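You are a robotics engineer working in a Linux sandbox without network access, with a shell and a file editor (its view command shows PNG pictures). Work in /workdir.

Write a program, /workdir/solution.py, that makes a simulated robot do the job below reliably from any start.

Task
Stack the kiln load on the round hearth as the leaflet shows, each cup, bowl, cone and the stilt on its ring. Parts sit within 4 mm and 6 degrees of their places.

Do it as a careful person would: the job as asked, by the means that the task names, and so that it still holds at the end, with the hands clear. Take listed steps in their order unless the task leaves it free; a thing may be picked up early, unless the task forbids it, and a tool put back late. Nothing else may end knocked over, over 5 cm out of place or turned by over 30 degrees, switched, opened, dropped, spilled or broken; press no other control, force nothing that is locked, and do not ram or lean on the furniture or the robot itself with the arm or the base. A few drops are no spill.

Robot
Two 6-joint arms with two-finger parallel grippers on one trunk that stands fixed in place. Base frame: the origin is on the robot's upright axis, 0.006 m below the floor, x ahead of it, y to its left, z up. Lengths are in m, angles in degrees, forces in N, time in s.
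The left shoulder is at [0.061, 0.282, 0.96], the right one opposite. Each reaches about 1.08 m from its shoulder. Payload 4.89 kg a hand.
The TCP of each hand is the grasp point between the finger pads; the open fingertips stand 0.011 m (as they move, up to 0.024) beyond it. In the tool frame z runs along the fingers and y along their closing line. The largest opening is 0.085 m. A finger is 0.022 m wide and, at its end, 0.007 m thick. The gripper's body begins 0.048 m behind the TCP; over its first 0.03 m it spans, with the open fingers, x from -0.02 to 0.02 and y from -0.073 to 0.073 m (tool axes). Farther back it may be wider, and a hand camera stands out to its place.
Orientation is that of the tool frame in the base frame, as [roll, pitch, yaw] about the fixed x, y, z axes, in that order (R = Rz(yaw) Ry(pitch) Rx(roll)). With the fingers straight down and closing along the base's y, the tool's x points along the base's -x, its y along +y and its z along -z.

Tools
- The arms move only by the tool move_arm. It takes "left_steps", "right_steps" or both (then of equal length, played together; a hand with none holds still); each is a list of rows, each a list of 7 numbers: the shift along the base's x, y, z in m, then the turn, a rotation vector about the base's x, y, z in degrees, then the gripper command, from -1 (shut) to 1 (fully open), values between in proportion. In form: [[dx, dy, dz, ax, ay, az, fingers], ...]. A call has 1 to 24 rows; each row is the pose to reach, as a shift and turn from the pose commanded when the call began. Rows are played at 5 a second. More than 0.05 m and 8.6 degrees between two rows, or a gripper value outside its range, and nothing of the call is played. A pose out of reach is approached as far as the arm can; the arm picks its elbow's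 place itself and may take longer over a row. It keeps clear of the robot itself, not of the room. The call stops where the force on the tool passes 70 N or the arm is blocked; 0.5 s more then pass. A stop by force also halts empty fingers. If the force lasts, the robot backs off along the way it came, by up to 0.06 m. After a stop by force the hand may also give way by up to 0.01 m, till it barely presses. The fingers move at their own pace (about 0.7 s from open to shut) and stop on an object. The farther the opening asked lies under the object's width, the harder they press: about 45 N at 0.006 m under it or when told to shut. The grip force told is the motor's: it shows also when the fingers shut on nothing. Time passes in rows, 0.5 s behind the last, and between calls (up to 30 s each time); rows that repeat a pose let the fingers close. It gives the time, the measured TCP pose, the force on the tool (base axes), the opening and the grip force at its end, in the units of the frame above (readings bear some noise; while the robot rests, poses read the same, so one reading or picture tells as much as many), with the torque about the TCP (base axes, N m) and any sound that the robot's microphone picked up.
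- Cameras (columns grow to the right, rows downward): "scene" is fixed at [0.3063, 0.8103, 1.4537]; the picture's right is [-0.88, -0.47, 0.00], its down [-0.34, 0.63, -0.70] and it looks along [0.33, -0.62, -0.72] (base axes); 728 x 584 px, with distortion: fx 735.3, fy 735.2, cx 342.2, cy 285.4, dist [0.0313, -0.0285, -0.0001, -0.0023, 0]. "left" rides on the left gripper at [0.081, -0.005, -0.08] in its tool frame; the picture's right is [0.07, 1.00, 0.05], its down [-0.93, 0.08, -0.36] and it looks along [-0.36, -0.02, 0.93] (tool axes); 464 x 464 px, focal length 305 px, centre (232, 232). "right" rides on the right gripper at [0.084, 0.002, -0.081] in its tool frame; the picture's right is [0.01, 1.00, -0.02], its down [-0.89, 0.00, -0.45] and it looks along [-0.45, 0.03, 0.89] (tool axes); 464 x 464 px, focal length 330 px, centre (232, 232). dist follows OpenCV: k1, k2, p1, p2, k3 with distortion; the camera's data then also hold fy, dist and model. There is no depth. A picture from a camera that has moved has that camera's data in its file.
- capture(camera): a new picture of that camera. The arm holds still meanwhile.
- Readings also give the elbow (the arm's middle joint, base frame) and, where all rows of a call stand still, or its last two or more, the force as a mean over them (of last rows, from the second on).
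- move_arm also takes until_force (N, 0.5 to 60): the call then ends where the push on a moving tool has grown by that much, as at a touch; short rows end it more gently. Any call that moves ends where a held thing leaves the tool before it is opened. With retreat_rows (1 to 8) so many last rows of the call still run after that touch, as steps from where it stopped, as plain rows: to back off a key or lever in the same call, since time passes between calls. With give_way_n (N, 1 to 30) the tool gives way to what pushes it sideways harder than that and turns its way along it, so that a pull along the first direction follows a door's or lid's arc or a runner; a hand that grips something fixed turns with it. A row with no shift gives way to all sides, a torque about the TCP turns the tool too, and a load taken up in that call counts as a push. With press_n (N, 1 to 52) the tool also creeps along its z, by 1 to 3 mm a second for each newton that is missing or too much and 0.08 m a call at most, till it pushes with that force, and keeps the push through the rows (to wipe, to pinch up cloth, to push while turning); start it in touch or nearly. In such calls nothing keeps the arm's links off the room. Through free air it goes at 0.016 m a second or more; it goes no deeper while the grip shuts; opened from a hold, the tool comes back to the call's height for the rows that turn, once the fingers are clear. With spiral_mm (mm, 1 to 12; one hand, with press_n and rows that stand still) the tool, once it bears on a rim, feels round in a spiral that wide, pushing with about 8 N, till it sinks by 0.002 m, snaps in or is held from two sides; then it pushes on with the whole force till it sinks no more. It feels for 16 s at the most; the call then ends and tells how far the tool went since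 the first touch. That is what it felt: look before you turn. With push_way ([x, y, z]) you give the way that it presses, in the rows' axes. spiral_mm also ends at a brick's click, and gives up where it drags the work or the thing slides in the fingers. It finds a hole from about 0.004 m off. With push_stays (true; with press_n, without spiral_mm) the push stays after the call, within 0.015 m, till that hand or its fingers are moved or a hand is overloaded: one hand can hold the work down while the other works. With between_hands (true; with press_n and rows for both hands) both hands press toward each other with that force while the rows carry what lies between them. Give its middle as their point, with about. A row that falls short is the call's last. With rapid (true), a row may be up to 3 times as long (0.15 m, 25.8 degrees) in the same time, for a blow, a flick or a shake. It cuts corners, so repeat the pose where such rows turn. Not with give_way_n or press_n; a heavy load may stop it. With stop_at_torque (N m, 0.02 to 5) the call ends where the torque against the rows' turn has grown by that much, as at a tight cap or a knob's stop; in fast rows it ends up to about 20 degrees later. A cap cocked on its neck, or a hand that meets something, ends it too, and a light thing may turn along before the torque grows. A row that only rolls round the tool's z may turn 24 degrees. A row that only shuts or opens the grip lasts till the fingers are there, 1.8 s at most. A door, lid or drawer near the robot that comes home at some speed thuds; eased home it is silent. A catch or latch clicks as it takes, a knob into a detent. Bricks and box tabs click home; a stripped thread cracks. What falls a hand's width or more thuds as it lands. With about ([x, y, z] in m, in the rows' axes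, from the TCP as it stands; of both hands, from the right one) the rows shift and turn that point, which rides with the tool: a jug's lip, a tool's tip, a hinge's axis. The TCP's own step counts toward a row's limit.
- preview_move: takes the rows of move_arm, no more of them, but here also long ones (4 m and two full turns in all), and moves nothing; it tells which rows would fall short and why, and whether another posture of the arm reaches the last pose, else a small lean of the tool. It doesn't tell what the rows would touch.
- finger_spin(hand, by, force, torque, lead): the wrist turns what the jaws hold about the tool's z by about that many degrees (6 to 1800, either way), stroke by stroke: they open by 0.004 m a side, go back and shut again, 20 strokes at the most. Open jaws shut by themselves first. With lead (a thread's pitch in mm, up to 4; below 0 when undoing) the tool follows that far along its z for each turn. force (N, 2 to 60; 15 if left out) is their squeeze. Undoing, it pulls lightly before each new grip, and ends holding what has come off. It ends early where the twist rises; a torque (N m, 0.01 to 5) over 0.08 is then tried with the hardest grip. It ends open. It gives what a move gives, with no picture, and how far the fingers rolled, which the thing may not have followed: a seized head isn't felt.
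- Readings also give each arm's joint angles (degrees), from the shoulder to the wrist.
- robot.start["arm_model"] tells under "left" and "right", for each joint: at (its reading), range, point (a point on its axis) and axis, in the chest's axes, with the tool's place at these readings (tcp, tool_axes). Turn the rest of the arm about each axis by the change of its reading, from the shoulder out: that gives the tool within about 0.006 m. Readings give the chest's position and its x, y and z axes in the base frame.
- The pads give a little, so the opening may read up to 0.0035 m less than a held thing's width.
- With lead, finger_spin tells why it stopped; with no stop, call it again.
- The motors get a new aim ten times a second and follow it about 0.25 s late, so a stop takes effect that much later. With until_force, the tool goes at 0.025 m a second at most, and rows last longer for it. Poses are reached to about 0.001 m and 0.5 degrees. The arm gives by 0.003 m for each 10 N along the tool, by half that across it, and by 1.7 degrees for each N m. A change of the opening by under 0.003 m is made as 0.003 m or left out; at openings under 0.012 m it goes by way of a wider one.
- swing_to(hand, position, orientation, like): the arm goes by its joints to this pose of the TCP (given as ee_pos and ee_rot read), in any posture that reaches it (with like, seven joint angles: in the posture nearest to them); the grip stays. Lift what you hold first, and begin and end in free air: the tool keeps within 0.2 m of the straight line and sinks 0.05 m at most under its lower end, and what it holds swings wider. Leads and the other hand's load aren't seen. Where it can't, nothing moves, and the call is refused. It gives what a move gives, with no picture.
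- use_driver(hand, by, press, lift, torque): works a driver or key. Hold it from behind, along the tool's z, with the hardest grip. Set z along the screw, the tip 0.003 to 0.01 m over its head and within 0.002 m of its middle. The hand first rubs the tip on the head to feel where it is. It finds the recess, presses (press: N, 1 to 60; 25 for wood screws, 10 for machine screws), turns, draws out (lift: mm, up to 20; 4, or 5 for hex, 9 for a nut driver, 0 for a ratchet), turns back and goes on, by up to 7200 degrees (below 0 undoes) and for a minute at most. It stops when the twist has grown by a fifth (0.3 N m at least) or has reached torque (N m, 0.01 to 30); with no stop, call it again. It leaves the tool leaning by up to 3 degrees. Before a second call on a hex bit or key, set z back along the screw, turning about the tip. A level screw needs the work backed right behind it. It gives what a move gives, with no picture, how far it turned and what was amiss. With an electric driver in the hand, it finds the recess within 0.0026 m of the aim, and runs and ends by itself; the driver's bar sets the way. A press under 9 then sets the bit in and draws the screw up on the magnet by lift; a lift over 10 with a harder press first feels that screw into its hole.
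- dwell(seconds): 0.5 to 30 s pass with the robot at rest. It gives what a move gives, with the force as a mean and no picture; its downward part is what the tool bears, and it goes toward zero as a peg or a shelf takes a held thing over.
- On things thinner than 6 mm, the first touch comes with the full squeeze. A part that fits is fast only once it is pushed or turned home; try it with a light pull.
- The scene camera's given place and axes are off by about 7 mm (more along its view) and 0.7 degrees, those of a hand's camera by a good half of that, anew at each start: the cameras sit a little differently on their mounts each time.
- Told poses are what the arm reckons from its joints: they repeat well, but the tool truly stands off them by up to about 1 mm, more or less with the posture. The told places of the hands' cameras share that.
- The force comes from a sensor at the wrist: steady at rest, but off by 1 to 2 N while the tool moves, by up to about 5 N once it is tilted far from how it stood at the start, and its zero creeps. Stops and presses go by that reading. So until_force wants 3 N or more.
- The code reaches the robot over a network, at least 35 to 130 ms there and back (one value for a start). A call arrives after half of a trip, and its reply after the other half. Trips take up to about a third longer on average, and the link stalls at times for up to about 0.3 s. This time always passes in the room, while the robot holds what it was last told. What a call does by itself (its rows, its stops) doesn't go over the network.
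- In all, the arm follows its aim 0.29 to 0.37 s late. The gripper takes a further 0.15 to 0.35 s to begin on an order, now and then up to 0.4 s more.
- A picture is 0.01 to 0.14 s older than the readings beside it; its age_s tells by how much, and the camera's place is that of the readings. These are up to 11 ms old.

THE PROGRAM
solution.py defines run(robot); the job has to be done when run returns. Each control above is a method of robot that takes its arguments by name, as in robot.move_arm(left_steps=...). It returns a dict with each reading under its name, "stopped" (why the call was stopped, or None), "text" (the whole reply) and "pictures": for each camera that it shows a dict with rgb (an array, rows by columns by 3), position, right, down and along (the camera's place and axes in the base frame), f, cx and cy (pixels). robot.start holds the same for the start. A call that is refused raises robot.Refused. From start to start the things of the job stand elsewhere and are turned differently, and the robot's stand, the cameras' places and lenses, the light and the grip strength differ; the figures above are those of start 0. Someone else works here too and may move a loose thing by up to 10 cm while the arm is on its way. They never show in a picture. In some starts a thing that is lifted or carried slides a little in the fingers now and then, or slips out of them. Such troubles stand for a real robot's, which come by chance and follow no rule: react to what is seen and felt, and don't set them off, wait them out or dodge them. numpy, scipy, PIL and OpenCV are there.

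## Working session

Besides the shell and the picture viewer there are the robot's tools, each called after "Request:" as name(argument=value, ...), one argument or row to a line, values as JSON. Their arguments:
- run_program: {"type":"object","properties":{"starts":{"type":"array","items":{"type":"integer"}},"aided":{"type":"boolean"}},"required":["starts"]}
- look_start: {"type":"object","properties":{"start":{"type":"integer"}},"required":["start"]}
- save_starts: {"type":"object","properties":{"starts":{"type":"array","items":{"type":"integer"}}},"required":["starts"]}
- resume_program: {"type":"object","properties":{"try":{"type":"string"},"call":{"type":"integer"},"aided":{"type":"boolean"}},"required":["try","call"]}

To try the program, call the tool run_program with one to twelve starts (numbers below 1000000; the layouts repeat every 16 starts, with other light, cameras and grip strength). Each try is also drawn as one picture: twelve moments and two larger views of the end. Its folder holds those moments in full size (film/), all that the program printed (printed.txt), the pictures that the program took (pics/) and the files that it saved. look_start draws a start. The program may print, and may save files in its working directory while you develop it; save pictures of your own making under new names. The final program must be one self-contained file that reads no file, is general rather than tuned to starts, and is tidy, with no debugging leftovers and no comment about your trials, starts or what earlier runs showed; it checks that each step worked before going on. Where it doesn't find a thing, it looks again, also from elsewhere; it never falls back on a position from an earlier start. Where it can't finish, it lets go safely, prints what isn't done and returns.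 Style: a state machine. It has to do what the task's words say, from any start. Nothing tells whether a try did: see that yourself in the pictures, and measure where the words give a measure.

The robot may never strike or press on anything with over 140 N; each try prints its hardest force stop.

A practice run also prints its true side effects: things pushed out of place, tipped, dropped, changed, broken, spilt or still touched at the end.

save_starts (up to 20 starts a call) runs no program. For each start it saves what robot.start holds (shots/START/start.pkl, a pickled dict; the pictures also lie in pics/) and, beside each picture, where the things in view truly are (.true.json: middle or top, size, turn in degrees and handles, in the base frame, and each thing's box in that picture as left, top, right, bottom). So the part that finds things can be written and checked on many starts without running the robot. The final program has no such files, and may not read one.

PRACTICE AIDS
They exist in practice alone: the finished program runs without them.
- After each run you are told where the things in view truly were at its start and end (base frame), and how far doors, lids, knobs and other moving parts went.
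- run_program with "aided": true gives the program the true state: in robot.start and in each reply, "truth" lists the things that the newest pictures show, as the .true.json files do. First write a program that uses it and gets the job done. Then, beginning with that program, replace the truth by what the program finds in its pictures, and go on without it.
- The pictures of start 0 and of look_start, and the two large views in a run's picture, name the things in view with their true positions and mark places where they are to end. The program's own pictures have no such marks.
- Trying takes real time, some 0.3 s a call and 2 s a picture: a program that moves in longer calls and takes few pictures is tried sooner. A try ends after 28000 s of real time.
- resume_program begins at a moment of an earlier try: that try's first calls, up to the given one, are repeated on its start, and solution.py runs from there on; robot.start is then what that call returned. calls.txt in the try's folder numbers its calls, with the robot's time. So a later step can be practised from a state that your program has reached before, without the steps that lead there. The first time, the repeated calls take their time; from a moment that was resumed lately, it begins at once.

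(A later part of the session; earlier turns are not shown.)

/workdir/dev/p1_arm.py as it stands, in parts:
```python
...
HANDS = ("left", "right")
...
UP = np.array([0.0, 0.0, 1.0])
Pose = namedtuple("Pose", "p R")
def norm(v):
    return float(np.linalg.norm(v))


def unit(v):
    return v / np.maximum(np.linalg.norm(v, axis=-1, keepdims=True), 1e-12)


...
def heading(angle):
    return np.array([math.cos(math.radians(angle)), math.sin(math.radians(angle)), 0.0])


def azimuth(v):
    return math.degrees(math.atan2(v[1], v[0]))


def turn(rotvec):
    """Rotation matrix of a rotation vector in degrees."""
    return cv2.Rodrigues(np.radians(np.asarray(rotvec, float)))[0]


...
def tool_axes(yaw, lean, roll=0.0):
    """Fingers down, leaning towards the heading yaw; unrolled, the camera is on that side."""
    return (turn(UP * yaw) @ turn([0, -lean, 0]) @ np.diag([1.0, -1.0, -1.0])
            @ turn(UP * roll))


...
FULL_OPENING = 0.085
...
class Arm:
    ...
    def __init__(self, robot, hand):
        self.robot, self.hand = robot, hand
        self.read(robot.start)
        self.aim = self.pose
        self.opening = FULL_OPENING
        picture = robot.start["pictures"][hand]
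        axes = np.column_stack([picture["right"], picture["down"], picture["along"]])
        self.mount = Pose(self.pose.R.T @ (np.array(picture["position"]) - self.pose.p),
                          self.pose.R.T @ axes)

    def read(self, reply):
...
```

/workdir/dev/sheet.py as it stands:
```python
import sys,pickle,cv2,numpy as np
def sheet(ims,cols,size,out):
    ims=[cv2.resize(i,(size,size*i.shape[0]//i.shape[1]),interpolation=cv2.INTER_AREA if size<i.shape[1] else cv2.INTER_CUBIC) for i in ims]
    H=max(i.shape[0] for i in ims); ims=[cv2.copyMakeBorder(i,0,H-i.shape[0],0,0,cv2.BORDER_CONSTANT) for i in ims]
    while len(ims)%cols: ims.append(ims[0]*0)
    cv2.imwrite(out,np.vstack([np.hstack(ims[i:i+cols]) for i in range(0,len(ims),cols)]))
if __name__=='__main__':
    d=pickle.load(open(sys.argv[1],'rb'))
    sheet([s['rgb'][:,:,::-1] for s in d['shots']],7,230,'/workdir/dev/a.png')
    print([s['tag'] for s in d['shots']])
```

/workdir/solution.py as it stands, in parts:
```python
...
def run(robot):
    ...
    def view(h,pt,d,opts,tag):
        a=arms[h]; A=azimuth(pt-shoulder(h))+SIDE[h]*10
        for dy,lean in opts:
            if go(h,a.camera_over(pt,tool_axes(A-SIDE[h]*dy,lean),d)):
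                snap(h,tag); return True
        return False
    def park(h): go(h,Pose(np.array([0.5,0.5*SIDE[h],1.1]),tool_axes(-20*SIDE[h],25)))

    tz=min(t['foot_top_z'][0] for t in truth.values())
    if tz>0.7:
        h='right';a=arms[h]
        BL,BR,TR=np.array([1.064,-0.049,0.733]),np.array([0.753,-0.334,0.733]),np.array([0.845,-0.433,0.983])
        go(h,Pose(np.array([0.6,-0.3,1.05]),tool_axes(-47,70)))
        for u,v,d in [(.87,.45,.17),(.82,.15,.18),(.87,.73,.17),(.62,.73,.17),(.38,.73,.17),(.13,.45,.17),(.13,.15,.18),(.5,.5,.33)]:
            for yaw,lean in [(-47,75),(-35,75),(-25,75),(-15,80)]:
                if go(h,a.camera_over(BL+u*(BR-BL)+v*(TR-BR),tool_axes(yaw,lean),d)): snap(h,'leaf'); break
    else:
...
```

View /workdir/dev/a.png

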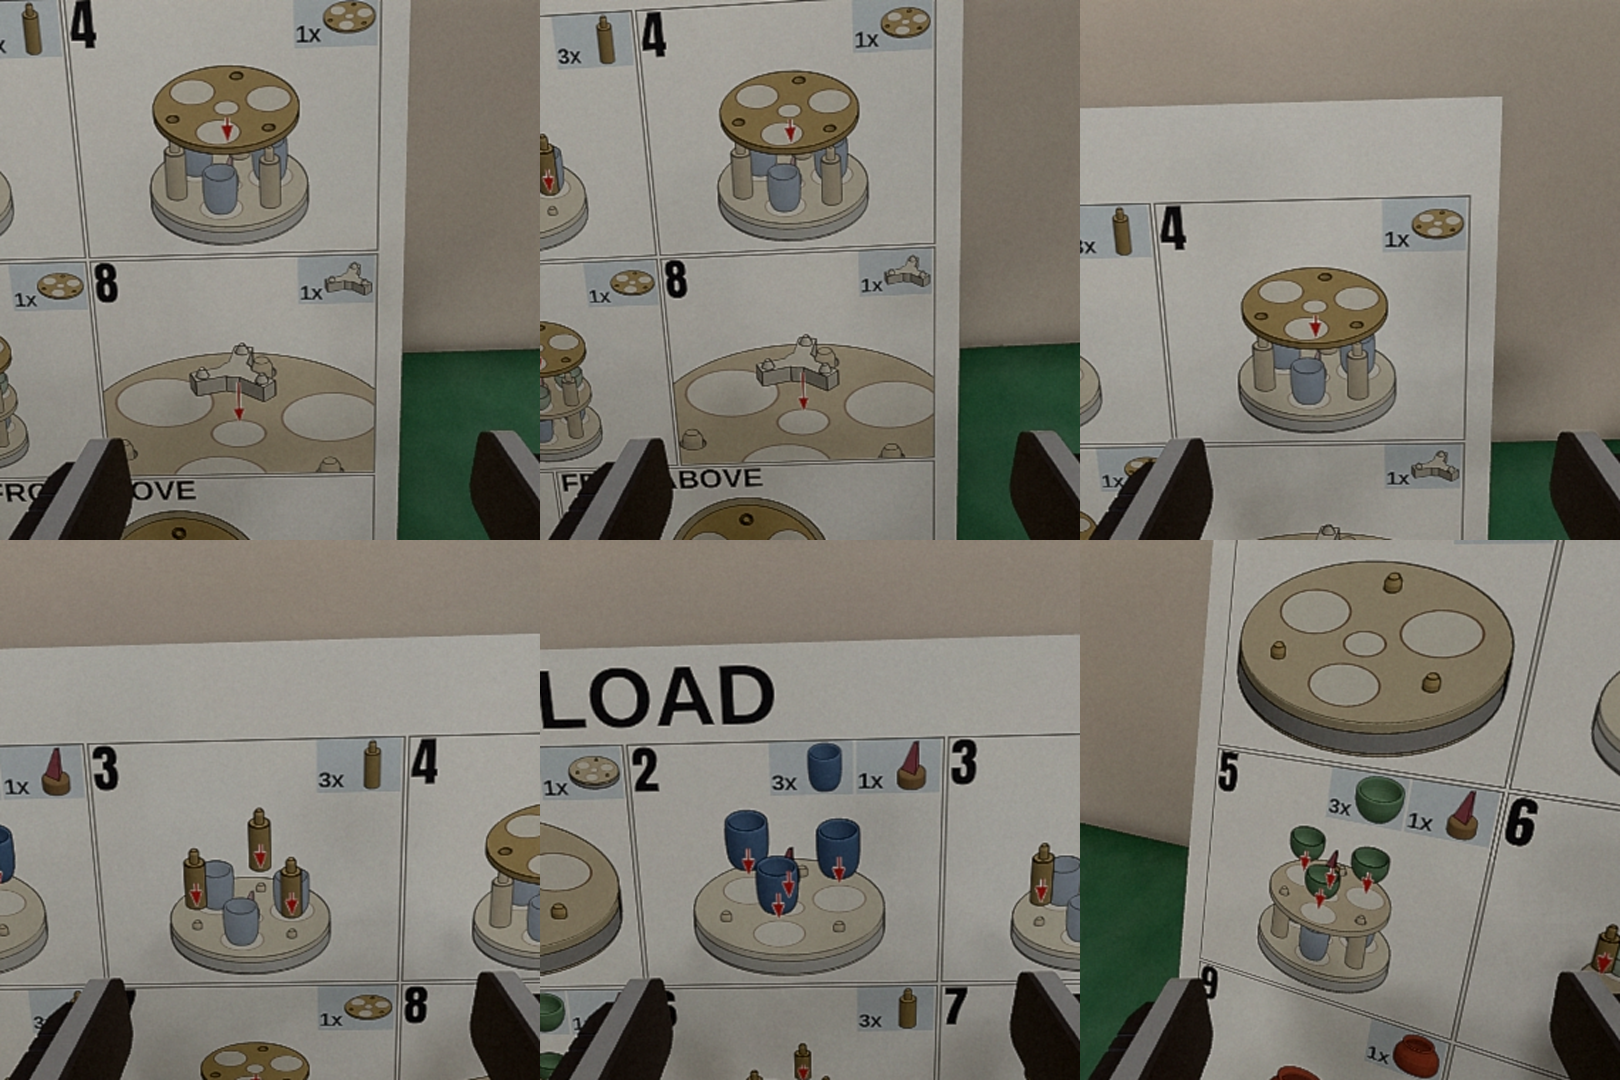

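View /workdir/dev/b.png

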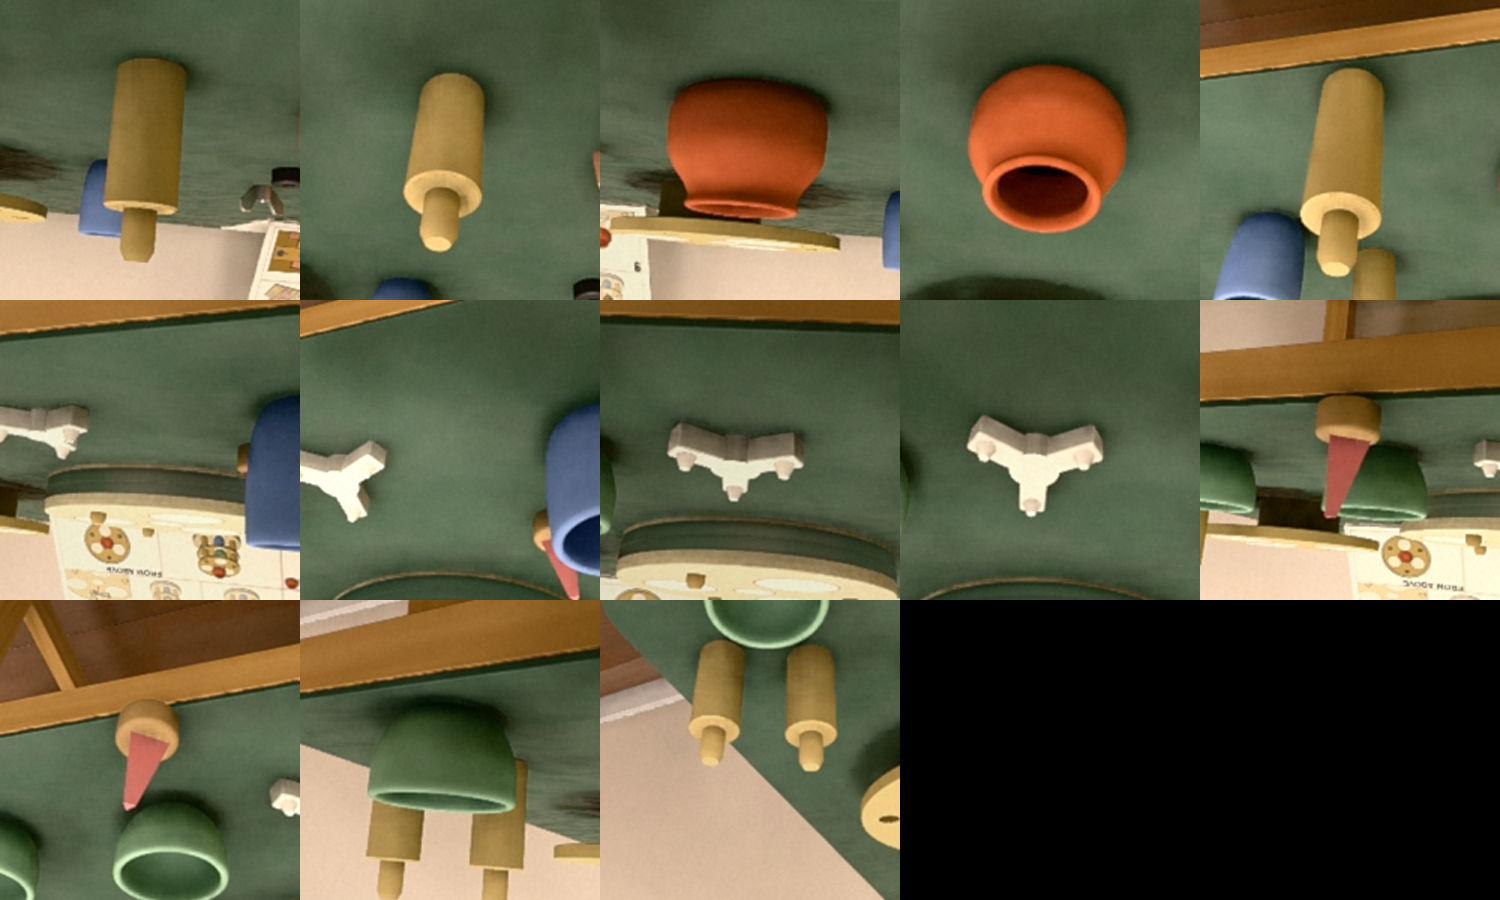

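```bash
cd /workdir
cat > dev/p2_view.py <<'E'


# --------------------------------------------------------------------------
# Pictures
# --------------------------------------------------------------------------

def fingertip_reach(opening):
    """How far the fingertips stand beyond the TCP at an opening."""
    return math.sqrt(0.0575 ** 2 - (opening / 2 - 0.0057) ** 2) - 0.033


def finger_blocks(opening):
    """Each finger as convex blocks, each given by eight corners in the tool frame."""
    half, tip = opening / 2, fingertip_reach(opening)
    knuckle = 0.055 + 0.018 * math.sin(opening / FULL_OPENING * math.pi / 2)
    sections = [(tip, 0.011, half, half + 0.0075),
                (tip - 0.019, 0.011, half, half + 0.009),
                (tip - 0.036, 0.012, half, half + 0.018),
                (tip - 0.050, 0.019, half, half + 0.031),
                (-0.060, 0.020, 0.012, knuckle),
                (-0.085, 0.020, 0.0, knuckle - 0.005)]
    return [np.array([[sign * x, side * y, z] for z, x, inner, outer in pair
                      for y in (inner, outer) for sign in (-1, 1)])
            for side in (-1, 1) for pair in zip(sections, sections[1:])]


def ramp(x, low, high):
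    return np.clip((x - low) / (high - low), 0, 1)


def sample(image, pixels):
    """Interpolated values of an image at an array of (column, row) places."""
    flat = np.zeros((-(-pixels[..., 0].size // 256) * 256 + 256, 2), np.float32)
    flat[:pixels[..., 0].size] = pixels.reshape(-1, 2)
    values = cv2.remap(image, flat.reshape(-1, 256, 2), None, cv2.INTER_LINEAR,
                       borderMode=cv2.BORDER_REPLICATE)
    values = values.reshape(len(flat), -1)[:pixels[..., 0].size]
    return values.reshape(pixels.shape[:-1] + image.shape[2:])


class View:
    """A picture from a hand's camera. `trim` corrects the camera's seat on its bracket."""

    def __init__(self, picture, hand, tool, opening, trim):
        self.hand, self.tool, self.trim = hand, tool, trim
        self.told = Pose(np.array(picture["position"], float),
                         np.column_stack([picture["right"], picture["down"], picture["along"]]))
        self.focal = picture["f"]
        self.centre = np.array([picture["cx"], picture["cy"]]) - 0.5
        self.rgb = cv2.GaussianBlur(np.asarray(picture["rgb"], np.float32), (0, 0), 0.6)
        self.maps = {}
        self.seat()
        self.open_sight = np.ones(self.rgb.shape[:2], np.uint8)
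        for block in finger_blocks(opening):
            if block[:, 2].min() > -0.07:
                hull = cv2.convexHull(self.project(tool.p + block @ tool.R.T).astype(np.int32))
                cv2.fillConvexPoly(self.open_sight, hull, 0)
        self.open_sight = cv2.erode(self.open_sight, np.ones((9, 9), np.uint8),
                                    borderType=cv2.BORDER_CONSTANT, borderValue=0)

    def seat(self):
        self.eye = self.told.p + self.told.R @ self.trim[:3]
        self.axes = self.told.R @ turn(self.trim[3:])

    def project(self, points):
        local = (points - self.eye) @ self.axes
        return self.centre + self.focal * local[..., :2] / np.maximum(local[..., 2:], 0.01)

    def on_level(self, pixels, z):
        """The points at height z that are seen at these pixels."""
        rays = (np.asarray(pixels) - self.centre) / self.focal @ self.axes[:, :2].T + self.axes[:, 2]
        return self.eye + rays * (z - self.eye[2]) / np.minimum(rays[..., 2:], -1e-3)

    def shows(self, pixels):
        return sample(self.open_sight, pixels) > 0

    def normals(self, points, tangents):
        """Pixels of contour points, and the directions across the contour there."""
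        pixels = self.project(points)
        along = unit(self.project(points + 1e-4 * tangents) - pixels)
        return pixels, np.stack([along[..., 1], -along[..., 0]], axis=-1)

    def edges_near(self, pixels, normals, reach, lines=False):
        """Offset and strength of the likeliest edge, or thin dark line, along each normal."""
        steps = np.arange(-reach - 2, reach + 2.01, 0.5)
        strip = sample(self.rgb, pixels[:, None] + steps[:, None] * normals[:, None])
        if lines:
            grey = strip[..., :2].mean(axis=2)
            response = (grey[:, :-6] + grey[:, 6:]) / 2 - grey[:, 3:-3]
            response -= 0.25 * np.abs(grey[:, :-6] - grey[:, 6:]).clip(20) - 5
        else:
            strip = 22 * np.sqrt(strip + 8)
            response = np.linalg.norm(strip[:, 5:-1] - strip[:, 1:-5], axis=2)
        before, here, after = response[:, :-2], response[:, 1:-1], response[:, 2:]
        steps = steps[4:-4]
        worth = np.where((here >= before) & (here > after), np.sqrt(here.clip(0, 60)), 0)
        pick = np.arange(len(pixels)), (worth / (1 + (steps / reach) ** 2)).argmax(axis=1)
        bend = np.minimum(before[pick] + after[pick] - 2 * here[pick], -1e-6)
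        fine = np.clip(0.25 * (before[pick] - after[pick]) / bend, -0.25, 0.25)
        return steps[pick[1]] + fine, worth[pick] ** 2
E
cat > dev/common.py <<'E'
import sys,pickle,glob,json,time
sys.path.insert(0,'/workdir/dev')
src=''.join(open(f).read() for f in sorted(glob.glob('/workdir/dev/p[0-9]_*.py')))
open('/workdir/dev/built.py','w').write(src)
from built import *
from sheet import sheet
np.set_printoptions(precision=4,suppress=True,linewidth=200)
RUNS={0:'004',**{s:'005' for s in (1,2,3,4,8,10,12,14)}}
def load(s,run=None,trim=None):
    d=pickle.load(open(f'/workdir/runs/{run or RUNS[s]}_start{s}/data.pkl','rb'))
    trim=trim or {h:np.zeros(6) for h in HANDS}
    V=[]
    for p in d['shots']:
        v=View(p,p['hand'],Pose(*p['tool']),p['width'],trim[p['hand']]);v.tag=p['tag'];v.raw=p['rgb'];V.append(v)
    return V,d['truth'],trim
E
cat > dev/t_disc.py <<'E'
from common import *
# free-geometry bundle adjustment, to measure the discs' proportions
def circles(g,kind):
    Rr,rr,rc,Ro,Rh,rh,Hr,hr,hc,Ho=g
    if kind=='hearth': return [(Hr,60+120*k,hr,1) for k in range(3)]+[(0,0,hc,1),(0,0,Ho,0)]
    return [(Rr,60+120*k,rr,1) for k in range(3)]+[(0,0,rc,1),(0,0,Ro,0)]+[(Rh,120*k,rh,0) for k in range(3)]
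a=np.linspace(0,2*np.pi,32,endpoint=False);C=np.stack([np.cos(a),np.sin(a),0*a],1);Tn=np.cross(UP,C)
def pts(g,d,kind):
    cs=circles(g,kind)
    return np.vstack([d[:3]+R*heading(an+d[3])+r*C for R,an,r,_ in cs]),np.tile(Tn,(len(cs),1)),np.repeat([c[3] for c in cs],32)>0
for s in RUNS:
    V,T,trim=load(s); sh=[t for t in T if 'shelf' in t['name']]; sc=sh[0]['size'][1]/0.19
    g=np.array([.052,.028,.0145,.095,.07,.007,.052,.028,.0145,.1])*sc
    D=[np.array([*t['centre'][:2],t['foot_top_z'][1],t['yaw']+90]) for t in sh]
    v=[v for v in V if v.tag=='hearth'][0]
    m=(v.rgb[...,0]>0.93*v.rgb[...,1])&(v.rgb[...,0]>110);m=cv2.morphologyEx(m.astype(np.uint8),cv2.MORPH_CLOSE,np.ones((7,7)))
    dt=cv2.distanceTransform(m,cv2.DIST_L2,5)[130:350,110:350];r,c=np.unravel_index(dt.argmax(),dt.shape)
    tz=min(t['foot_top_z'][0] for t in T)
    H=v.on_level([c+110,r+130],tz+0.028)
    def score(d,kind,v):
        P,t,l=pts(g,d,kind);px,n=v.normals(P[l],t[l]);o,st=v.edges_near(px,n,6,True);return st.clip(0,20).mean()
    D.append(max([np.array([*H,y]) for y in range(0,120,3)],key=lambda d:score(d,'hearth',v)))
    kinds=['shelf','shelf','hearth']
    U=[v for v in V if v.tag in('cal','hearth','mid')]
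    x=np.concatenate([g,*D,np.zeros(12)])
    def un(x):
        trim['left'][:]=x[22:28];trim['right'][:]=x[28:34]
        for v in U: v.seat()
        return [pts(x[:10],x[10+4*i:14+4*i],kinds[i]) for i in range(3)]
    for reach in (12,8,4,3,2):
        M=un(x);obs=[]
        for v in U:
            for i,(P,t,l) in enumerate(M):
                px,n=v.normals(P,t);o1,s1=v.edges_near(px,n,reach,True);o2,s2=v.edges_near(px,n,reach)
                o=np.where(l,o1,o2);ok=v.shows(px)&(np.where(l,s1,s2)>4)
                outl=np.zeros(len(P),bool);outl[128:160]=True
                ok&=~(outl&(np.sum((v.eye-P)*np.cross(t,UP),1)>0))
                if reach>5: ok[160:]=False
                if ok.sum()>30: obs.append((v,i,ok,(px+o[:,None]*n)[ok],n[ok]))
        def res(x,split=False):
            M=un(x);r=[np.sum((v.project(M[i][0][ok])-q)*n,1) for v,i,ok,q,n in obs]
            return r if split else np.concatenate(r)
        xs=np.array([.001]*10+[.001,.001,.001,1]*3+([.001]*3+[.2]*3)*2)
        x=least_squares(res,x,x_scale=xs,loss='soft_l1',f_scale=reach/8,max_nfev=8).x
    r=res(x)
    print(s,'geo',np.round(x[:10]/x[0]*52,2),'sc',round(x[0]/.052,3),round(sc,3),'res',np.round(np.median(np.abs(r)),2),'dz',np.round((x[20]-tz)/[t['size'][2] for t in T if 'tall' in t['name']][0]*88,1))
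    print('    err',[np.round((x[10+4*i:14+4*i]-D[i])*[1e3,1e3,1e3,1],1) for i in range(2)],np.round(x[22:]*np.tile([1e3]*3+[1]*3,2),1), x[18:22])
    pickle.dump((trim,x),open(f'/workdir/dev/cal{s}.pkl','wb'))
E
time python3 dev/t_disc.py
```

```text
0 geo [52.   25.95 14.57 85.05 66.06  6.69 52.05 25.83 14.48 94.47] sc 1.114 1.005 res 0.15 dz 30.4
    err [array([-0.7, -1. ,  0.8, -0.1]), array([ 0.1, -1.4,  0.8, -0.2])] [ 0.4 -4.   1.   0.2  0.3  0.2  2.8 -1.7  3.6 -0.2  0.3 -0.5] [ 0.8643  0.129   0.7074 97.7765]
1 geo [    52.       25.98     14.59     85.01 -43869.96 -20297.89     52.02     25.86     14.53     94.34] sc 1.093 0.989 res 0.11 dz 30.0
    err [array([-0.1,  0.2,  0.7, -0.2]), array([ 0.5,  0. ,  0.8, -0. ])] [-1.9 -0.7 -6.7  0.2 -0.6 -0.3 -1.9 -2.4  9.4 -0.1 -0.1  0.2] [ 0.8746  0.0642  0.7927 14.763 ]
2 geo [52.   25.98 14.61 85.09 61.97  8.57 51.99 25.86 14.49 94.39] sc 0.956 0.863 res 0.17 dz 30.0
    err [array([ 0.1, -0.2,  0.2,  0.3]), array([-0.6, -0.8,  0.1,  0.4])] [ -0.4  -0.2 -10.5   0.    0.   -0.2  -1.   -0.1   4.4   0.2   0.   -0. ] [ 0.922  -0.0639  0.7482 90.156 ]
3 geo [     52.        26.02      14.64      85.06 -243526.22    2792.94      51.97      25.87      14.54      94.4 ] sc 0.982 0.889 res 0.1 dz 30.3
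    err [array([ 0.1, -0.1,  0.8, -0.1]), array([ 0.3,  0. ,  0.8, -0.3])] [-0.  -0.4  2.   0.3 -0.3 -0.1  4.2  1.2 -5.4  0.1 -0.  -0.2] [  0.8752  -0.2274   0.729  103.5772]
4 geo [  52.     25.91   14.53   84.87 1367.78 3946.47   52.03   25.86   14.51   94.17] sc 1.09 0.984 res 0.12 dz 29.5
    err [array([-0.2, -0.5,  0.3,  0.4]), array([-0.2, -0.3,  0.8,  0.3])] [-0.2 -2.   4.1  0.2  0.1 -0.7  1.6  2.  -3.4  0.   0.1 -0.3] [ 0.8694 -0.2069  0.8319 13.4583]
8 geo [52.   25.96 14.6  84.96 66.08  6.76 52.04 25.87 14.52 94.33] sc 1.017 0.921 res 0.16 dz 29.4
    err [array([-0.1,  0.5,  0.4,  0.3]), array([ 0.5, -0.4, -0.2, -0.6])] [ 0.2 -2.7  0.4 -0.1 -0.1 -0.2 -3.3  1.2  7.3 -0.4  0.  -0.2] [ 0.847  -0.1628  0.7431 91.6409]
10 geo [52.   26.02 14.64 85.17 66.08  6.48 51.53 25.89 14.05 88.23] sc 0.918 0.832 res 0.18 dz 29.7
    err [array([-0.7, -0.2,  0.3, -0.4]), array([0.1, 0.1, 0.4, 0.2])] [ 3.2  0.4 -6.3  0.3  0.2  0.3  6.5 -4.1 -2.6 -0.1  0.1  0.3] [ 0.9201 -0.015   0.672  88.722 ]
12 geo [   52.      25.95    14.56    85.03  1132.8  -1473.63    47.89    26.24     8.93    88.82] sc 1.151 1.042 res 0.14 dz 28.2
    err [array([-0.4, -0.2,  0.1,  0.4]), array([-0.8,  0.2, -0.1, -0.2])] [ 0.4 -0.5 -6.1 -0.5 -0.4  0.1  4.1  2.7 -3.5  0.3  0.   0.1] [ 0.9293 -0.2919  0.7494  1.0956]
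14 geo [52.   25.99 14.61 85.07 66.13  6.75 51.99 25.86 14.53 94.34] sc 1.039 0.937 res 0.16 dz 30.0
    err [array([0.4, 0. , 0. , 0.1]), array([-0.5,  0.1, -0.1,  0.3])] [  1.9  -4.8 -10.9   0.    0.4  -0.1  -1.7   0.8  -2.1  -0.    0.1   0.3] [ 0.7674 -0.0599  0.7599 65.2399]
real	0m8.740s
user	0m15.764s
sys	0m0.379s
```

```bash
cd /workdir; cat > dev/t_rect.py <<'E'
from common import *
trim,x=pickle.load(open('/workdir/dev/cal0.pkl','rb'))
V,T,_=load(0,'006',trim)
V0,_,_=load(0,None,trim)
pos=dict(short=(.588,.54),pot=(.614,.44),tall=(.569,.337),cup=(.645,.214),stilt=(.658,.101),cone=(.607,.021),bowl=(.67,-.2))
ims=[]
def grid(im,k,x0,y0):
    for i in range(0,im.shape[1],10*k): im[::3,i]=255
    for i in range(0,im.shape[0],10*k): im[i,::3]=255
    return im[:,:,::-1].astype(np.uint8)
for name in ['short','pot','cup','cone','bowl']:
    v=[v for v in V if v.tag==name][0];c=np.array([*pos[name],.6773]);e=unit(np.cross(UP,v.eye-c))
    u,w=np.meshgrid(np.arange(-40,40,.2),np.arange(80,-10,-.2))
    P=c+u[...,None]*e*1e-3+w[...,None]*UP*1e-3
    ims.append(grid(sample(v.raw.astype(np.float32),v.project(P)),5,0,0));print(name,v.eye-c)
v=[v for v in V if v.tag=='cone'][0];c=np.array([.896,-.092,.6773]);e=unit(np.cross(UP,v.eye-c))
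ims.append(grid(sample(v.raw.astype(np.float32)**.6*9,v.project(c+u[...,None]*e*3e-3+w[...,None]*UP*3e-3)),5,0,0));print(azimuth(c-v.eye))
u,w=np.meshgrid(np.arange(-40,40,.2),np.arange(40,-50,-.2))
for name,v,z,yaw,k in [('stilt',[v for v in V if v.tag=='stilt'][1],.008,34,1),('cone',[v for v in V0 if 'cone' in v.tag][0],.012,83,.5)]:
    c=np.array([*(pos[name] if k==1 else (.707,.2)),.6773+z])
    ims.append(grid(sample(v.raw.astype(np.float32),v.project(c+k*u[...,None]*heading(yaw)*1e-3+k*w[...,None]*heading(yaw+90)*1e-3)),5,0,0));print(name,turn(-UP*yaw)@(v.eye-c))
sheet(ims,4,400,'/workdir/dev/a.png')
E
python3 dev/t_rect.py
```

```text
short [-0.1611 -0.0537  0.0759]
pot [-0.1696 -0.0102  0.0603]
cup [-0.1815 -0.0278  0.0655]
cone [-0.1668  0.0341  0.061 ]
bowl [-0.1583  0.0616  0.0556]
-17.883952640914146
stilt [-0.1102  0.0654  0.1173]
cone [-0.0103 -0.0324  0.2214]
```

View /workdir/dev/a.png

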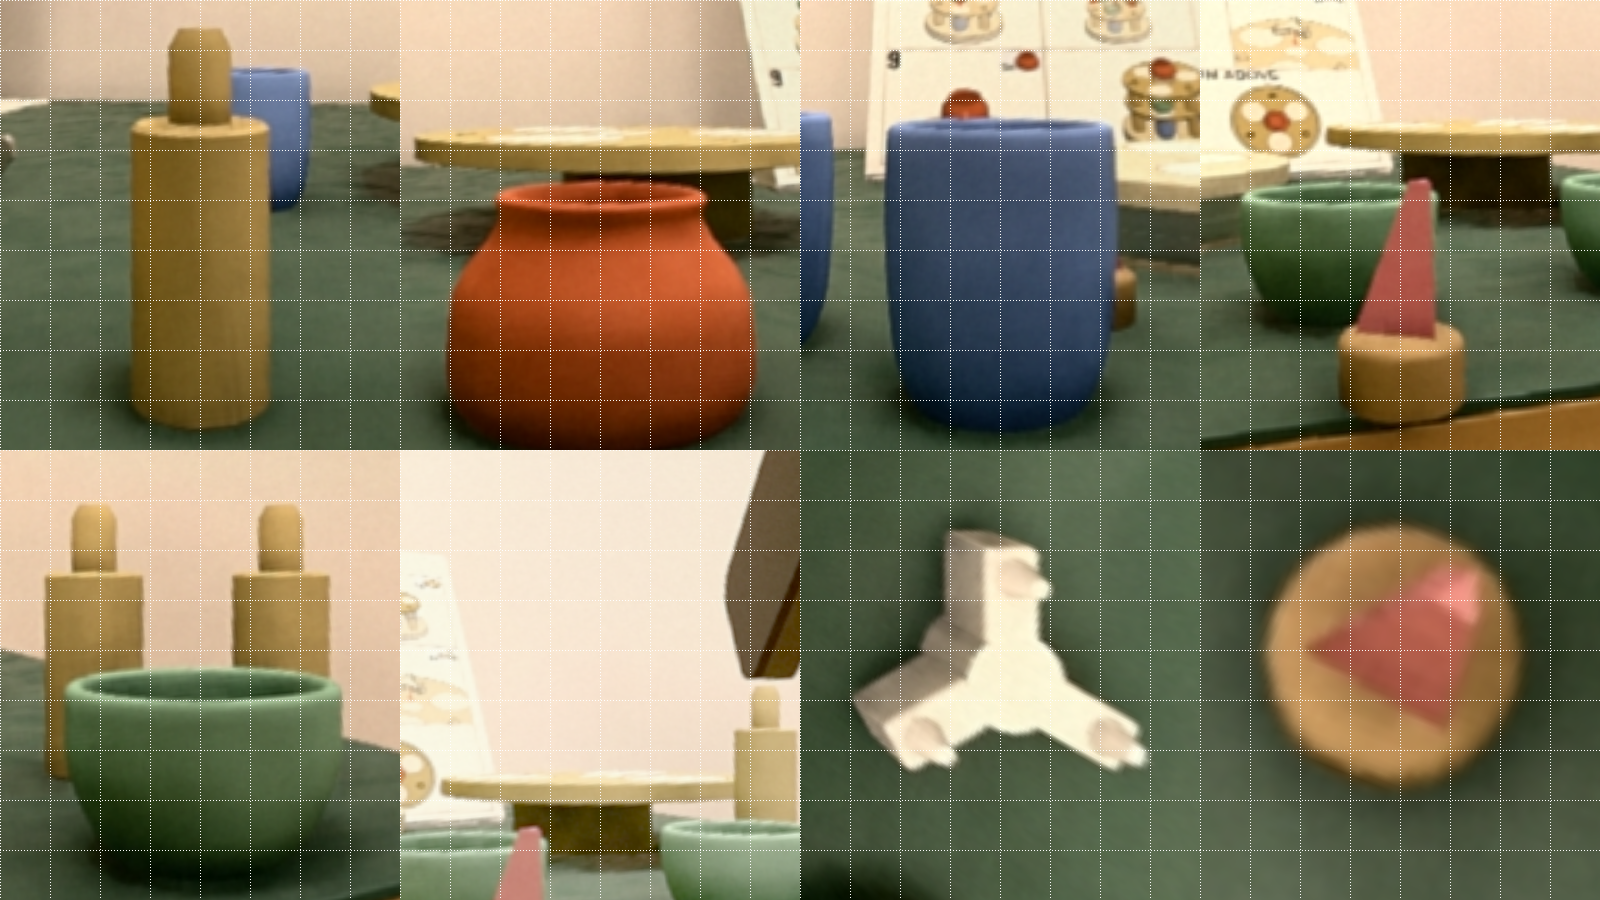

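```bash
cd /workdir; cat > dev/p3_shape.py <<'E'


# --------------------------------------------------------------------------
# The kit. Proportions are in kit units of about a millimetre; how long a unit
# is across and upwards is measured at run time.
# --------------------------------------------------------------------------

RING_CIRCLE, RING_RADIUS, MIDDLE_RING_RADIUS = 52.0, 25.9, 14.55
PIN_CIRCLE, HOLE_RADIUS, PIN_RADIUS, PIN_LENGTH, PEG_LENGTH = 66.0, 6.7, 5.5, 18.0, 9.0
DISC_RADIUS = {"hearth": 94.4, "shelf": 85.0}
HEARTH_HEIGHT, SHELF_THICKNESS = 30.0, 9.8


def polygon(radius, z, sides=32, x=0.0, y=0.0, first=0.0):
    angles = np.radians(first) + np.arange(sides) * 2 * np.pi / sides
    return np.column_stack([x + radius * np.cos(angles), y + radius * np.sin(angles),
                            np.full(sides, float(z))])


def revolved(profile, **options):
    return np.array([polygon(max(radius, 0.01), z, **options) for radius, z in profile])


class Shape:
    """A mesh of stacked polygons, which tells the edges that show from a viewpoint."""

    def __init__(self, lofts):
        starts, ends, normals, triangles = [], [], [], []
        for rings in lofts:
            ahead = np.roll(rings, -1, axis=1)
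            faces = unit(np.cross(ahead[:-1] - rings[1:], ahead[1:] - rings[:-1]))
            starts += [rings[1:-1], rings[:-1]]
            ends += [ahead[1:-1], rings[1:]]
            normals += [np.stack([faces[:-1], faces[1:]], axis=2),
                        np.stack([np.roll(faces, 1, axis=1), faces], axis=2)]
            triangles += [np.stack([rings[:-1], ahead[:-1], ahead[1:]], axis=2),
                          np.stack([rings[:-1], ahead[1:], rings[1:]], axis=2)]
        self.starts = np.vstack([a.reshape(-1, 3) for a in starts])
        self.spans = np.vstack([a.reshape(-1, 3) for a in ends]) - self.starts
        self.sides = np.vstack([a.reshape(-1, 2, 3) for a in normals])
        self.sharp = (self.sides[:, 0] * self.sides[:, 1]).sum(axis=1) < 0.5
        self.triangles = np.vstack([a.reshape(-1, 3, 3) for a in triangles])

    def hidden(self, eye, points):
        corners = self.triangles - eye
        corners = corners[np.linalg.det(corners) < -1e-10]
        shares = np.einsum("pk,tkc->ptc", points - eye, np.linalg.inv(corners), optimize=True)
        return ((shares.min(axis=2) > 0) & (shares.sum(axis=2) > 1 + 0.004 / norm(eye))).any(axis=1)

    def contour(self, eye, count=120):
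        """Evenly spread points on the visible outlines and creases, with their tangents."""
        facing = np.einsum("esk,ek->es", self.sides, eye - self.starts) > 0
        shown = (facing[:, 0] != facing[:, 1]) | (self.sharp & facing.all(axis=1))
        starts, spans = self.starts[shown], self.spans[shown]
        lengths = np.linalg.norm(np.cross(spans, unit(eye - starts)), axis=1)
        marks = np.cumsum(lengths)
        wanted = (np.arange(count) + 0.5) / count * marks[-1]
        edge = np.searchsorted(marks, wanted)
        points = starts[edge] + spans[edge] * ((marks[edge] - wanted) / lengths[edge])[:, None]
        visible = ~self.hidden(eye, points)
        return points[visible], unit(spans[edge])[visible]
E
cat > dev/t_prof.py <<'E'
from common import *
def prop(p,H):
    r,pl,pr,tr,ch=p
    return [revolved([(0,0),(r,0),(r,H-pl),(pr,H-pl),(pr,H-ch),(tr,H),(0,H)])]
def cup(p): return [revolved([(0,0),(p[0],0),(p[1],8),(p[2],22),(p[3],40),(p[4],p[6]),(p[4]-1,p[6]+1),(p[5],p[6]+p[7]),(p[5],22),(p[0],5),(0,4)])]
def bowl(p): return [revolved([(0,0),(p[0],0),(p[1],8),(p[2],17),(p[3],25),(p[4],p[6]),(p[4]-1,p[6]+1),(p[5],p[6]+p[7]),(p[2]-3,17),(p[0],5),(0,4)])]
def pot(p): return [revolved([(0,0),(p[0],0),(p[1],6),(p[2],16),(p[3],25),(p[4],33),(p[5],39),(p[6],p[8]),(p[6]-1,p[8]+1.3),(p[7],p[8]+p[9]),(p[7],38),(p[3]-3,25),(p[0]-2,4),(0,4)])]
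def cone(p):
    r,h,a,t,x,H,x0=p
    return [revolved([(0,0),(r,0),(r,h-1.5),(r-1.5,h),(0,h)]),np.array([polygon(a,h,3,x0,first=60),polygon(t,H,3,x,first=60),polygon(.01,H,3,x,first=60)])]
def stilt(p):
    L,w,hub,h=p; n=math.sqrt(hub*hub-w*w)
    o=np.vstack([np.array([[n,-w,0],[L,-w,0],[L,w,0],[n,w,0],hub*heading(60)])@turn(UP*120*k).T for k in range(3)])
    return [np.array([o*1e-3,o,o+UP*h,o*1e-3+UP*h])]
M={'short':(lambda p:prop(p[:5],p[5]),[12,18,5.5,3.6,4,74.2]),'tall':(lambda p:prop(p[:5],p[5]),[12,18,5.5,3.6,4,88]),'cup':(cup,[15,18,20,20.5,20,17.5,54.5,0.5]),'bowl':(bowl,[14,20,23,24.3,24.5,21.5,32.5,0.5]),
'pot':(pot,[23,26,27.3,25.5,21,17.5,18.5,15,42,0.5]),'cone':(cone,[11.2,12,8,1.8,3.6,43.5,0]),'stilt':(stilt,[25,4.5,9,10])}
data=[]
for s,run in [(0,'006')]+[(s,None) for s in RUNS]:
    trim,x=pickle.load(open(f'/workdir/dev/cal{s}.pkl','rb'));V,T,_=load(s,run,trim);_,T,_=load(s)
    sz=np.mean([t['size'][2]/n for t in T for k,n in [('tall',88),('short',74.2),('cup',55.6)] if k in t['name']]);tz=np.mean([t['centre'][2]-t['size'][2]/2 for t in T if 'shelf' not in t['name']])+.0003
    sc=np.array([x[0]/52,x[0]/52,sz])
    if s==0: T=T+[dict(name='pot',centre=[.614,.44],yaw=0),dict(name='stilt',centre=[.658,.101],yaw=124)]
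    if run: T=[t for t in T if t['centre'][0]!=.63]+[dict(name='cup',centre=[.645,.214],yaw=0)]
    for t in T:
        k=[k for k in M if k in t['name']]
        if not k: continue
        c=np.array([*t['centre'][:2],tz])
        U=[v for v in V if norm(v.eye-c)<(0.3 if k[0] not in('pot','stilt') else .4) and v.shows(v.project(c+polygon(.03,.03,8))).all() and (v.eye[2]>tz+.15 or v.tag==k[0])]
        if U: data.append((k[0],s,c,t['yaw'],sc,U))
ims=[]
for k,(f,p) in M.items():
    D=[d for d in data if d[0]==k][:12];p=np.array(p,float);p0=p.copy();off=np.zeros((len(D),3))
    for reach in (4,3,2,2,2):
        rows=[];rhs=[]
        for j,(_,s,c,yaw,sc,U) in enumerate(D):
            S=Shape([l*sc for l in f(p)]);R=turn(UP*(yaw+off[j,2]));cc=c+np.array([*off[j,:2],0])*1e-3
            dS=[Shape([l*sc for l in f(p+np.eye(len(p))[i]*.01)]) for i in range(len(p))]
            for v in U:
                P,t=S.contour(R.T@(v.eye-cc),200)
                u=(((P[:,None]-S.starts)*S.spans).sum(2)/(S.spans**2).sum(1)).clip(0,1);e=np.linalg.norm(P[:,None]-S.starts-u[...,None]*S.spans,axis=2).argmin(1);u=u[np.arange(len(P)),e][:,None]
                px,n=v.normals(cc+P@R.T,t@R.T);o,st=v.edges_near(px,n,reach);w=ramp(st,5,25)/np.sqrt(1+(o/.7)**2)
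                J=np.zeros((len(P),len(p)+3*len(D)));dd=lambda Q:((v.project(Q)-px)*n).sum(1)/.01
                for i,S2 in enumerate(dS): J[:,i]=dd(cc+(S2.starts[e]+u*S2.spans[e])@R.T)
                for i in range(2): J[:,len(p)+3*j+i]=dd(cc+P@R.T+np.eye(3)[i]*1e-5)
                J[:,len(p)+3*j+2]=dd(cc+P@(turn(UP*.01)@R).T)
                rows.append(J*w[:,None]);rhs.append(o*w)
                v.last=getattr(v,'last',{});v.last[k,j]=(px,o,st)
        A=np.vstack(rows+[np.eye(J.shape[1])*.7]);b=np.concatenate(rhs+[(p0-p)*.7,-off.ravel()*.7])
        d=np.linalg.lstsq(A,b,rcond=None)[0];p+=d[:len(p)];off+=d[len(p):].reshape(-1,3)
    print(k,np.round(p,1),'off rms',off.std(0).round(2),len(D))
    L=sorted([(norm(v.eye-d[2]),j,i) for j,d in enumerate(D) for i,v in enumerate(d[5])])
    for _,j,i in (L*4)[:4]:
        v=D[j][5][i];px,o,st=v.last[k,j];c=(px.max(0)+px.min(0))/2;z=250/np.ptp(px,axis=0).max()/1.15
        im=cv2.warpAffine(v.raw[:,:,::-1].copy(),np.array([[z,0,125-z*c[0]],[0,z,125-z*c[1]]]),(250,250),flags=cv2.INTER_CUBIC)
        for q,oo,ss in zip((px-c)*z+125,o,st): cv2.circle(im,tuple(np.round(q).astype(int).tolist()),1,(0,255,0) if abs(oo)<.8 and ss>10 else (255,0,255),-1)
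        ims.append(im)
sheet([ims[4*j+i] for i in range(4) for j in range(7)],7,220,'/workdir/dev/a.png')
E
time OMP_NUM_THREADS=1 python3 dev/t_prof.py
```

```text
short [12.4 19.8  5.6  3.9  3.6 74. ] off rms [0.34 0.45 0.31] 12
tall [12.5 19.7  5.6  3.9  3.8 87.3] off rms [0.56 0.37 0.17] 12
cup [15.4 18.7 20.4 20.7 20.4 16.9 54.4  0.2] off rms [0.32 0.49 0.16] 12
bowl [15.7 21.1 24.  24.3 24.8 21.3 32.8 -0.1] off rms [0.46 0.44 0.23] 12
pot [24.5 27.3 27.2 25.7 20.2 18.  18.5 14.9 42.2  0.2] off rms [0.39 0.19 0.23] 2
cone [11.1 13.3  8.3  2.7  3.7 43.3 -0.1] off rms [0.36 0.35 0.74] 12
stilt [25.8  4.9  7.4  9.8] off rms [0.15 0.2  0.03] 2
real	0m4.814s
user	0m4.307s
sys	0m0.455s
```

View /workdir/dev/a.png

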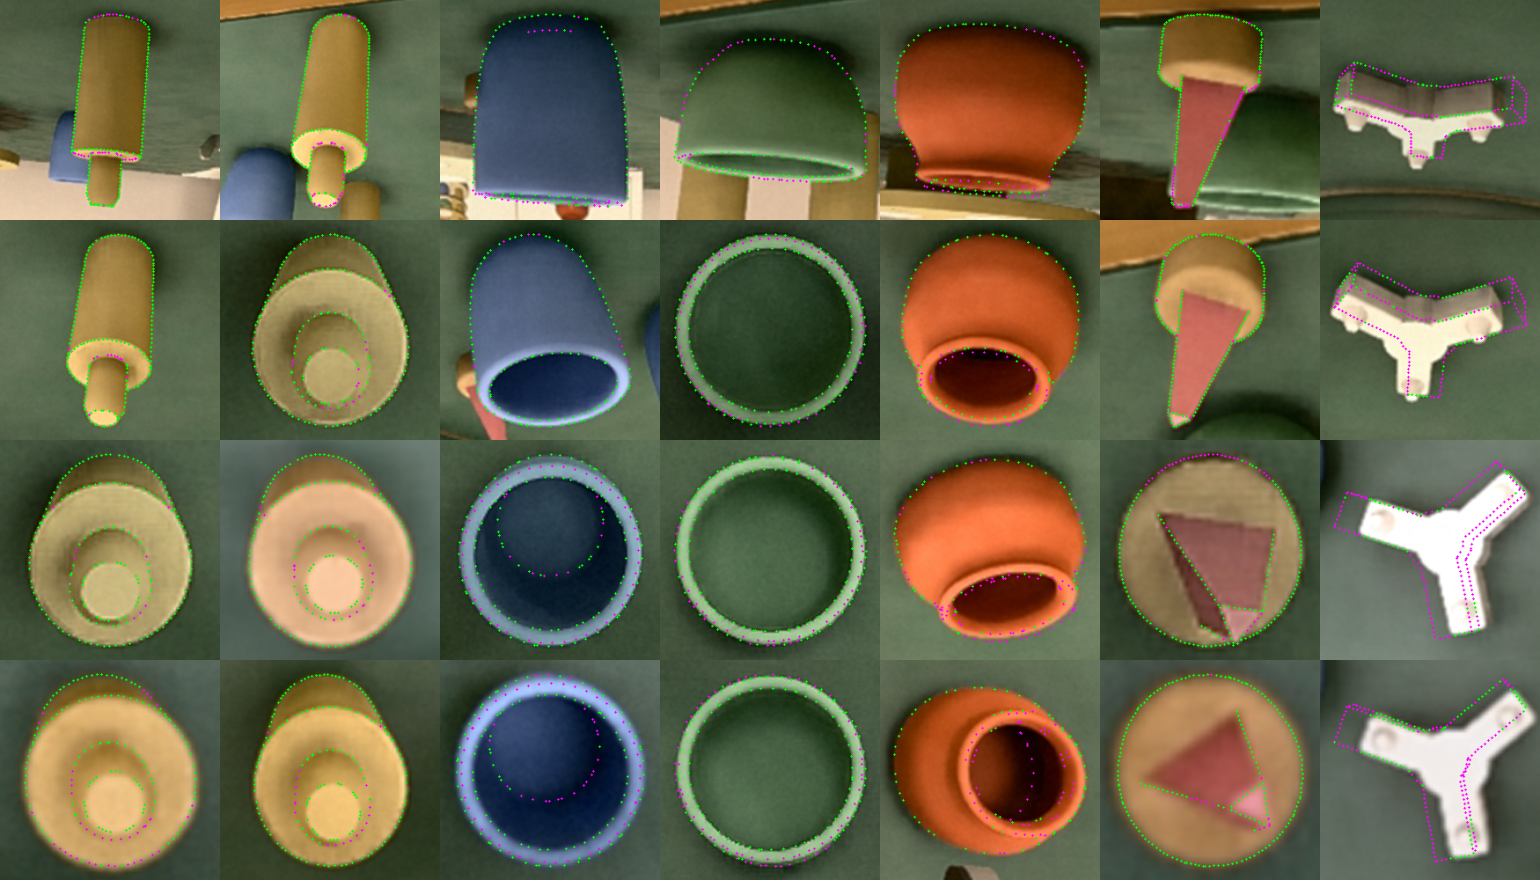

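```bash
cd /workdir; cat > dev/t_col.py <<'E'
from common import *
S={}
def add(k,v,P,tab):
    px=v.project(P)
    if not v.shows(px).all(): return
    c=np.median(sample(v.rgb,px),0)+8
    S.setdefault(k,[]).append([np.log(c[0]/c[1]),np.log(c[2]/c[1]),np.log(c[0]/c[1]*tab[1]/tab[0]),np.log(c[2]/c[1]*tab[1]/tab[2]),c[1]/tab[1],c[1]])
def do(v,T,fine):
    tz=min(t['foot_top_z'][0] for t in T)
    g=(v.rgb[...,1]>1.08*v.rgb[...,0])&(v.rgb[...,1]>.95*v.rgb[...,2])&(v.open_sight>0)
    sh=[np.array(t['centre']) for t in T if 'shelf' in t['name']]
    P=np.vstack([c*[1,1,0]+polygon(.14,tz) for c in sh]);px=v.project(P);px=px[v.shows(px)]
    if len(px)<20: return
    tab=np.median(sample(v.rgb,px),0)+8
    S.setdefault('table',[]).append([np.log(tab[0]/tab[1]),np.log(tab[2]/tab[1]),0,0,1,tab[1]])
    for t in T:
        c=np.array(t['centre']);r=t['size'][0]/2;h=t['size'][2];n=t['name'].split()[-1]
        if n in('cup','pot'): add(n,v,c+polygon(r*.85,h*.45*(n=='cup')),tab)
        if n=='shelf':
            add(n,v,c+polygon(r*.95,h*.5),tab) if fine else 0
            add('white',v,c+polygon(.003,h*.5),tab)
        if n=='prop': add(n,v,c+polygon(r*.5,0.01),tab)
        if fine and n=='bowl': add(n,v,c+polygon(r*.93,h*.5),tab)
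        if fine and n=='cone': add(n,v,c+polygon(.001,0.002),tab);add('conefoot',v,c+polygon(r*.8,-.009),tab)
for s in RUNS:
    trim,x=pickle.load(open(f'/workdir/dev/cal{s}.pkl','rb'));V,T,_=load(s,None,trim)
    if s==0: T=T+[dict(name='pot',centre=[.614,.44,.699],size=[.06,.06,.044],foot_top_z=[.677])]
    for v in V:
        if v.tag!='high': do(v,T,1)
for f in glob.glob('/workdir/shots/*/start.pkl'):
    d=pickle.load(open(f,'rb'));T=json.load(open(f[:-9]+'pics/000_scene.true.json'))['things']
    for h in HANDS:
        do(View(d['pictures'][h],h,Pose(np.array(d[h+'_ee_pos']),tool_axes(180,0)),.085,np.zeros(6)),T,0)
print('       a=lnR/G            b=lnB/G            a rel table        b rel table         G rel            G')
for k,A in S.items(): print(k.ljust(8),len(A),*[np.percentile(np.array(A)[:,i],[1.5,50,98.5]).round(2) for i in range(6)])
E
OMP_NUM_THREADS=1 python3 dev/t_col.py
```

```text
       a=lnR/G            b=lnB/G            a rel table        b rel table         G rel            G
table    198 [-0.41 -0.19 -0.09] [-0.32 -0.14 -0.01] [0. 0. 0.] [0. 0. 0.] [1. 1. 1.] [ 85.27 121.36 182.02]
prop     271 [0.07 0.2  0.35] [-0.74 -0.32 -0.12] [0.26 0.38 0.55] [-0.49 -0.18 -0.03] [0.85 1.23 1.84] [100.39 165.71 224.67]
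cup      106 [-0.43 -0.2  -0.07] [-0.05  0.22  0.33] [-0.27 -0.02  0.13] [0.06 0.36 0.58] [0.63 0.93 1.28] [ 71.02 124.09 181.87]
shelf    78 [0.08 0.17 0.28] [-0.5  -0.25 -0.15] [0.25 0.4  0.53] [-0.25 -0.1  -0.02] [1.39 1.58 2.15] [141.78 184.73 242.99]
white    178 [-0.03  0.03  0.12] [-0.15 -0.01  0.04] [0.1  0.23 0.41] [0.01 0.12 0.23] [1.21 1.85 2.57] [185.67 226.12 262.91]
pot      2 [0.76 0.76 0.76] [-0.76 -0.74 -0.71] [0.85 0.88 0.9 ] [-0.5  -0.47 -0.45] [0.8  0.82 0.84] [87.65 90.1  92.54]
cone     57 [0.44 0.63 1.02] [-0.36  0.07  0.36] [0.61 0.86 1.14] [-0.1   0.18  0.5 ] [0.5  0.67 0.97] [ 48.71  77.41 118.37]
conefoot 55 [0.17 0.26 0.52] [-0.46 -0.26 -0.1 ] [0.39 0.46 0.65] [-0.32 -0.08  0.05] [0.8  1.19 1.49] [ 97.11 130.07 181.23]
bowl     36 [-0.21 -0.16 -0.09] [-0.28 -0.18 -0.09] [-0.04  0.03  0.17] [-0.14 -0.08  0.06] [1.24 1.6  1.99] [141.02 193.79 246.74]
```

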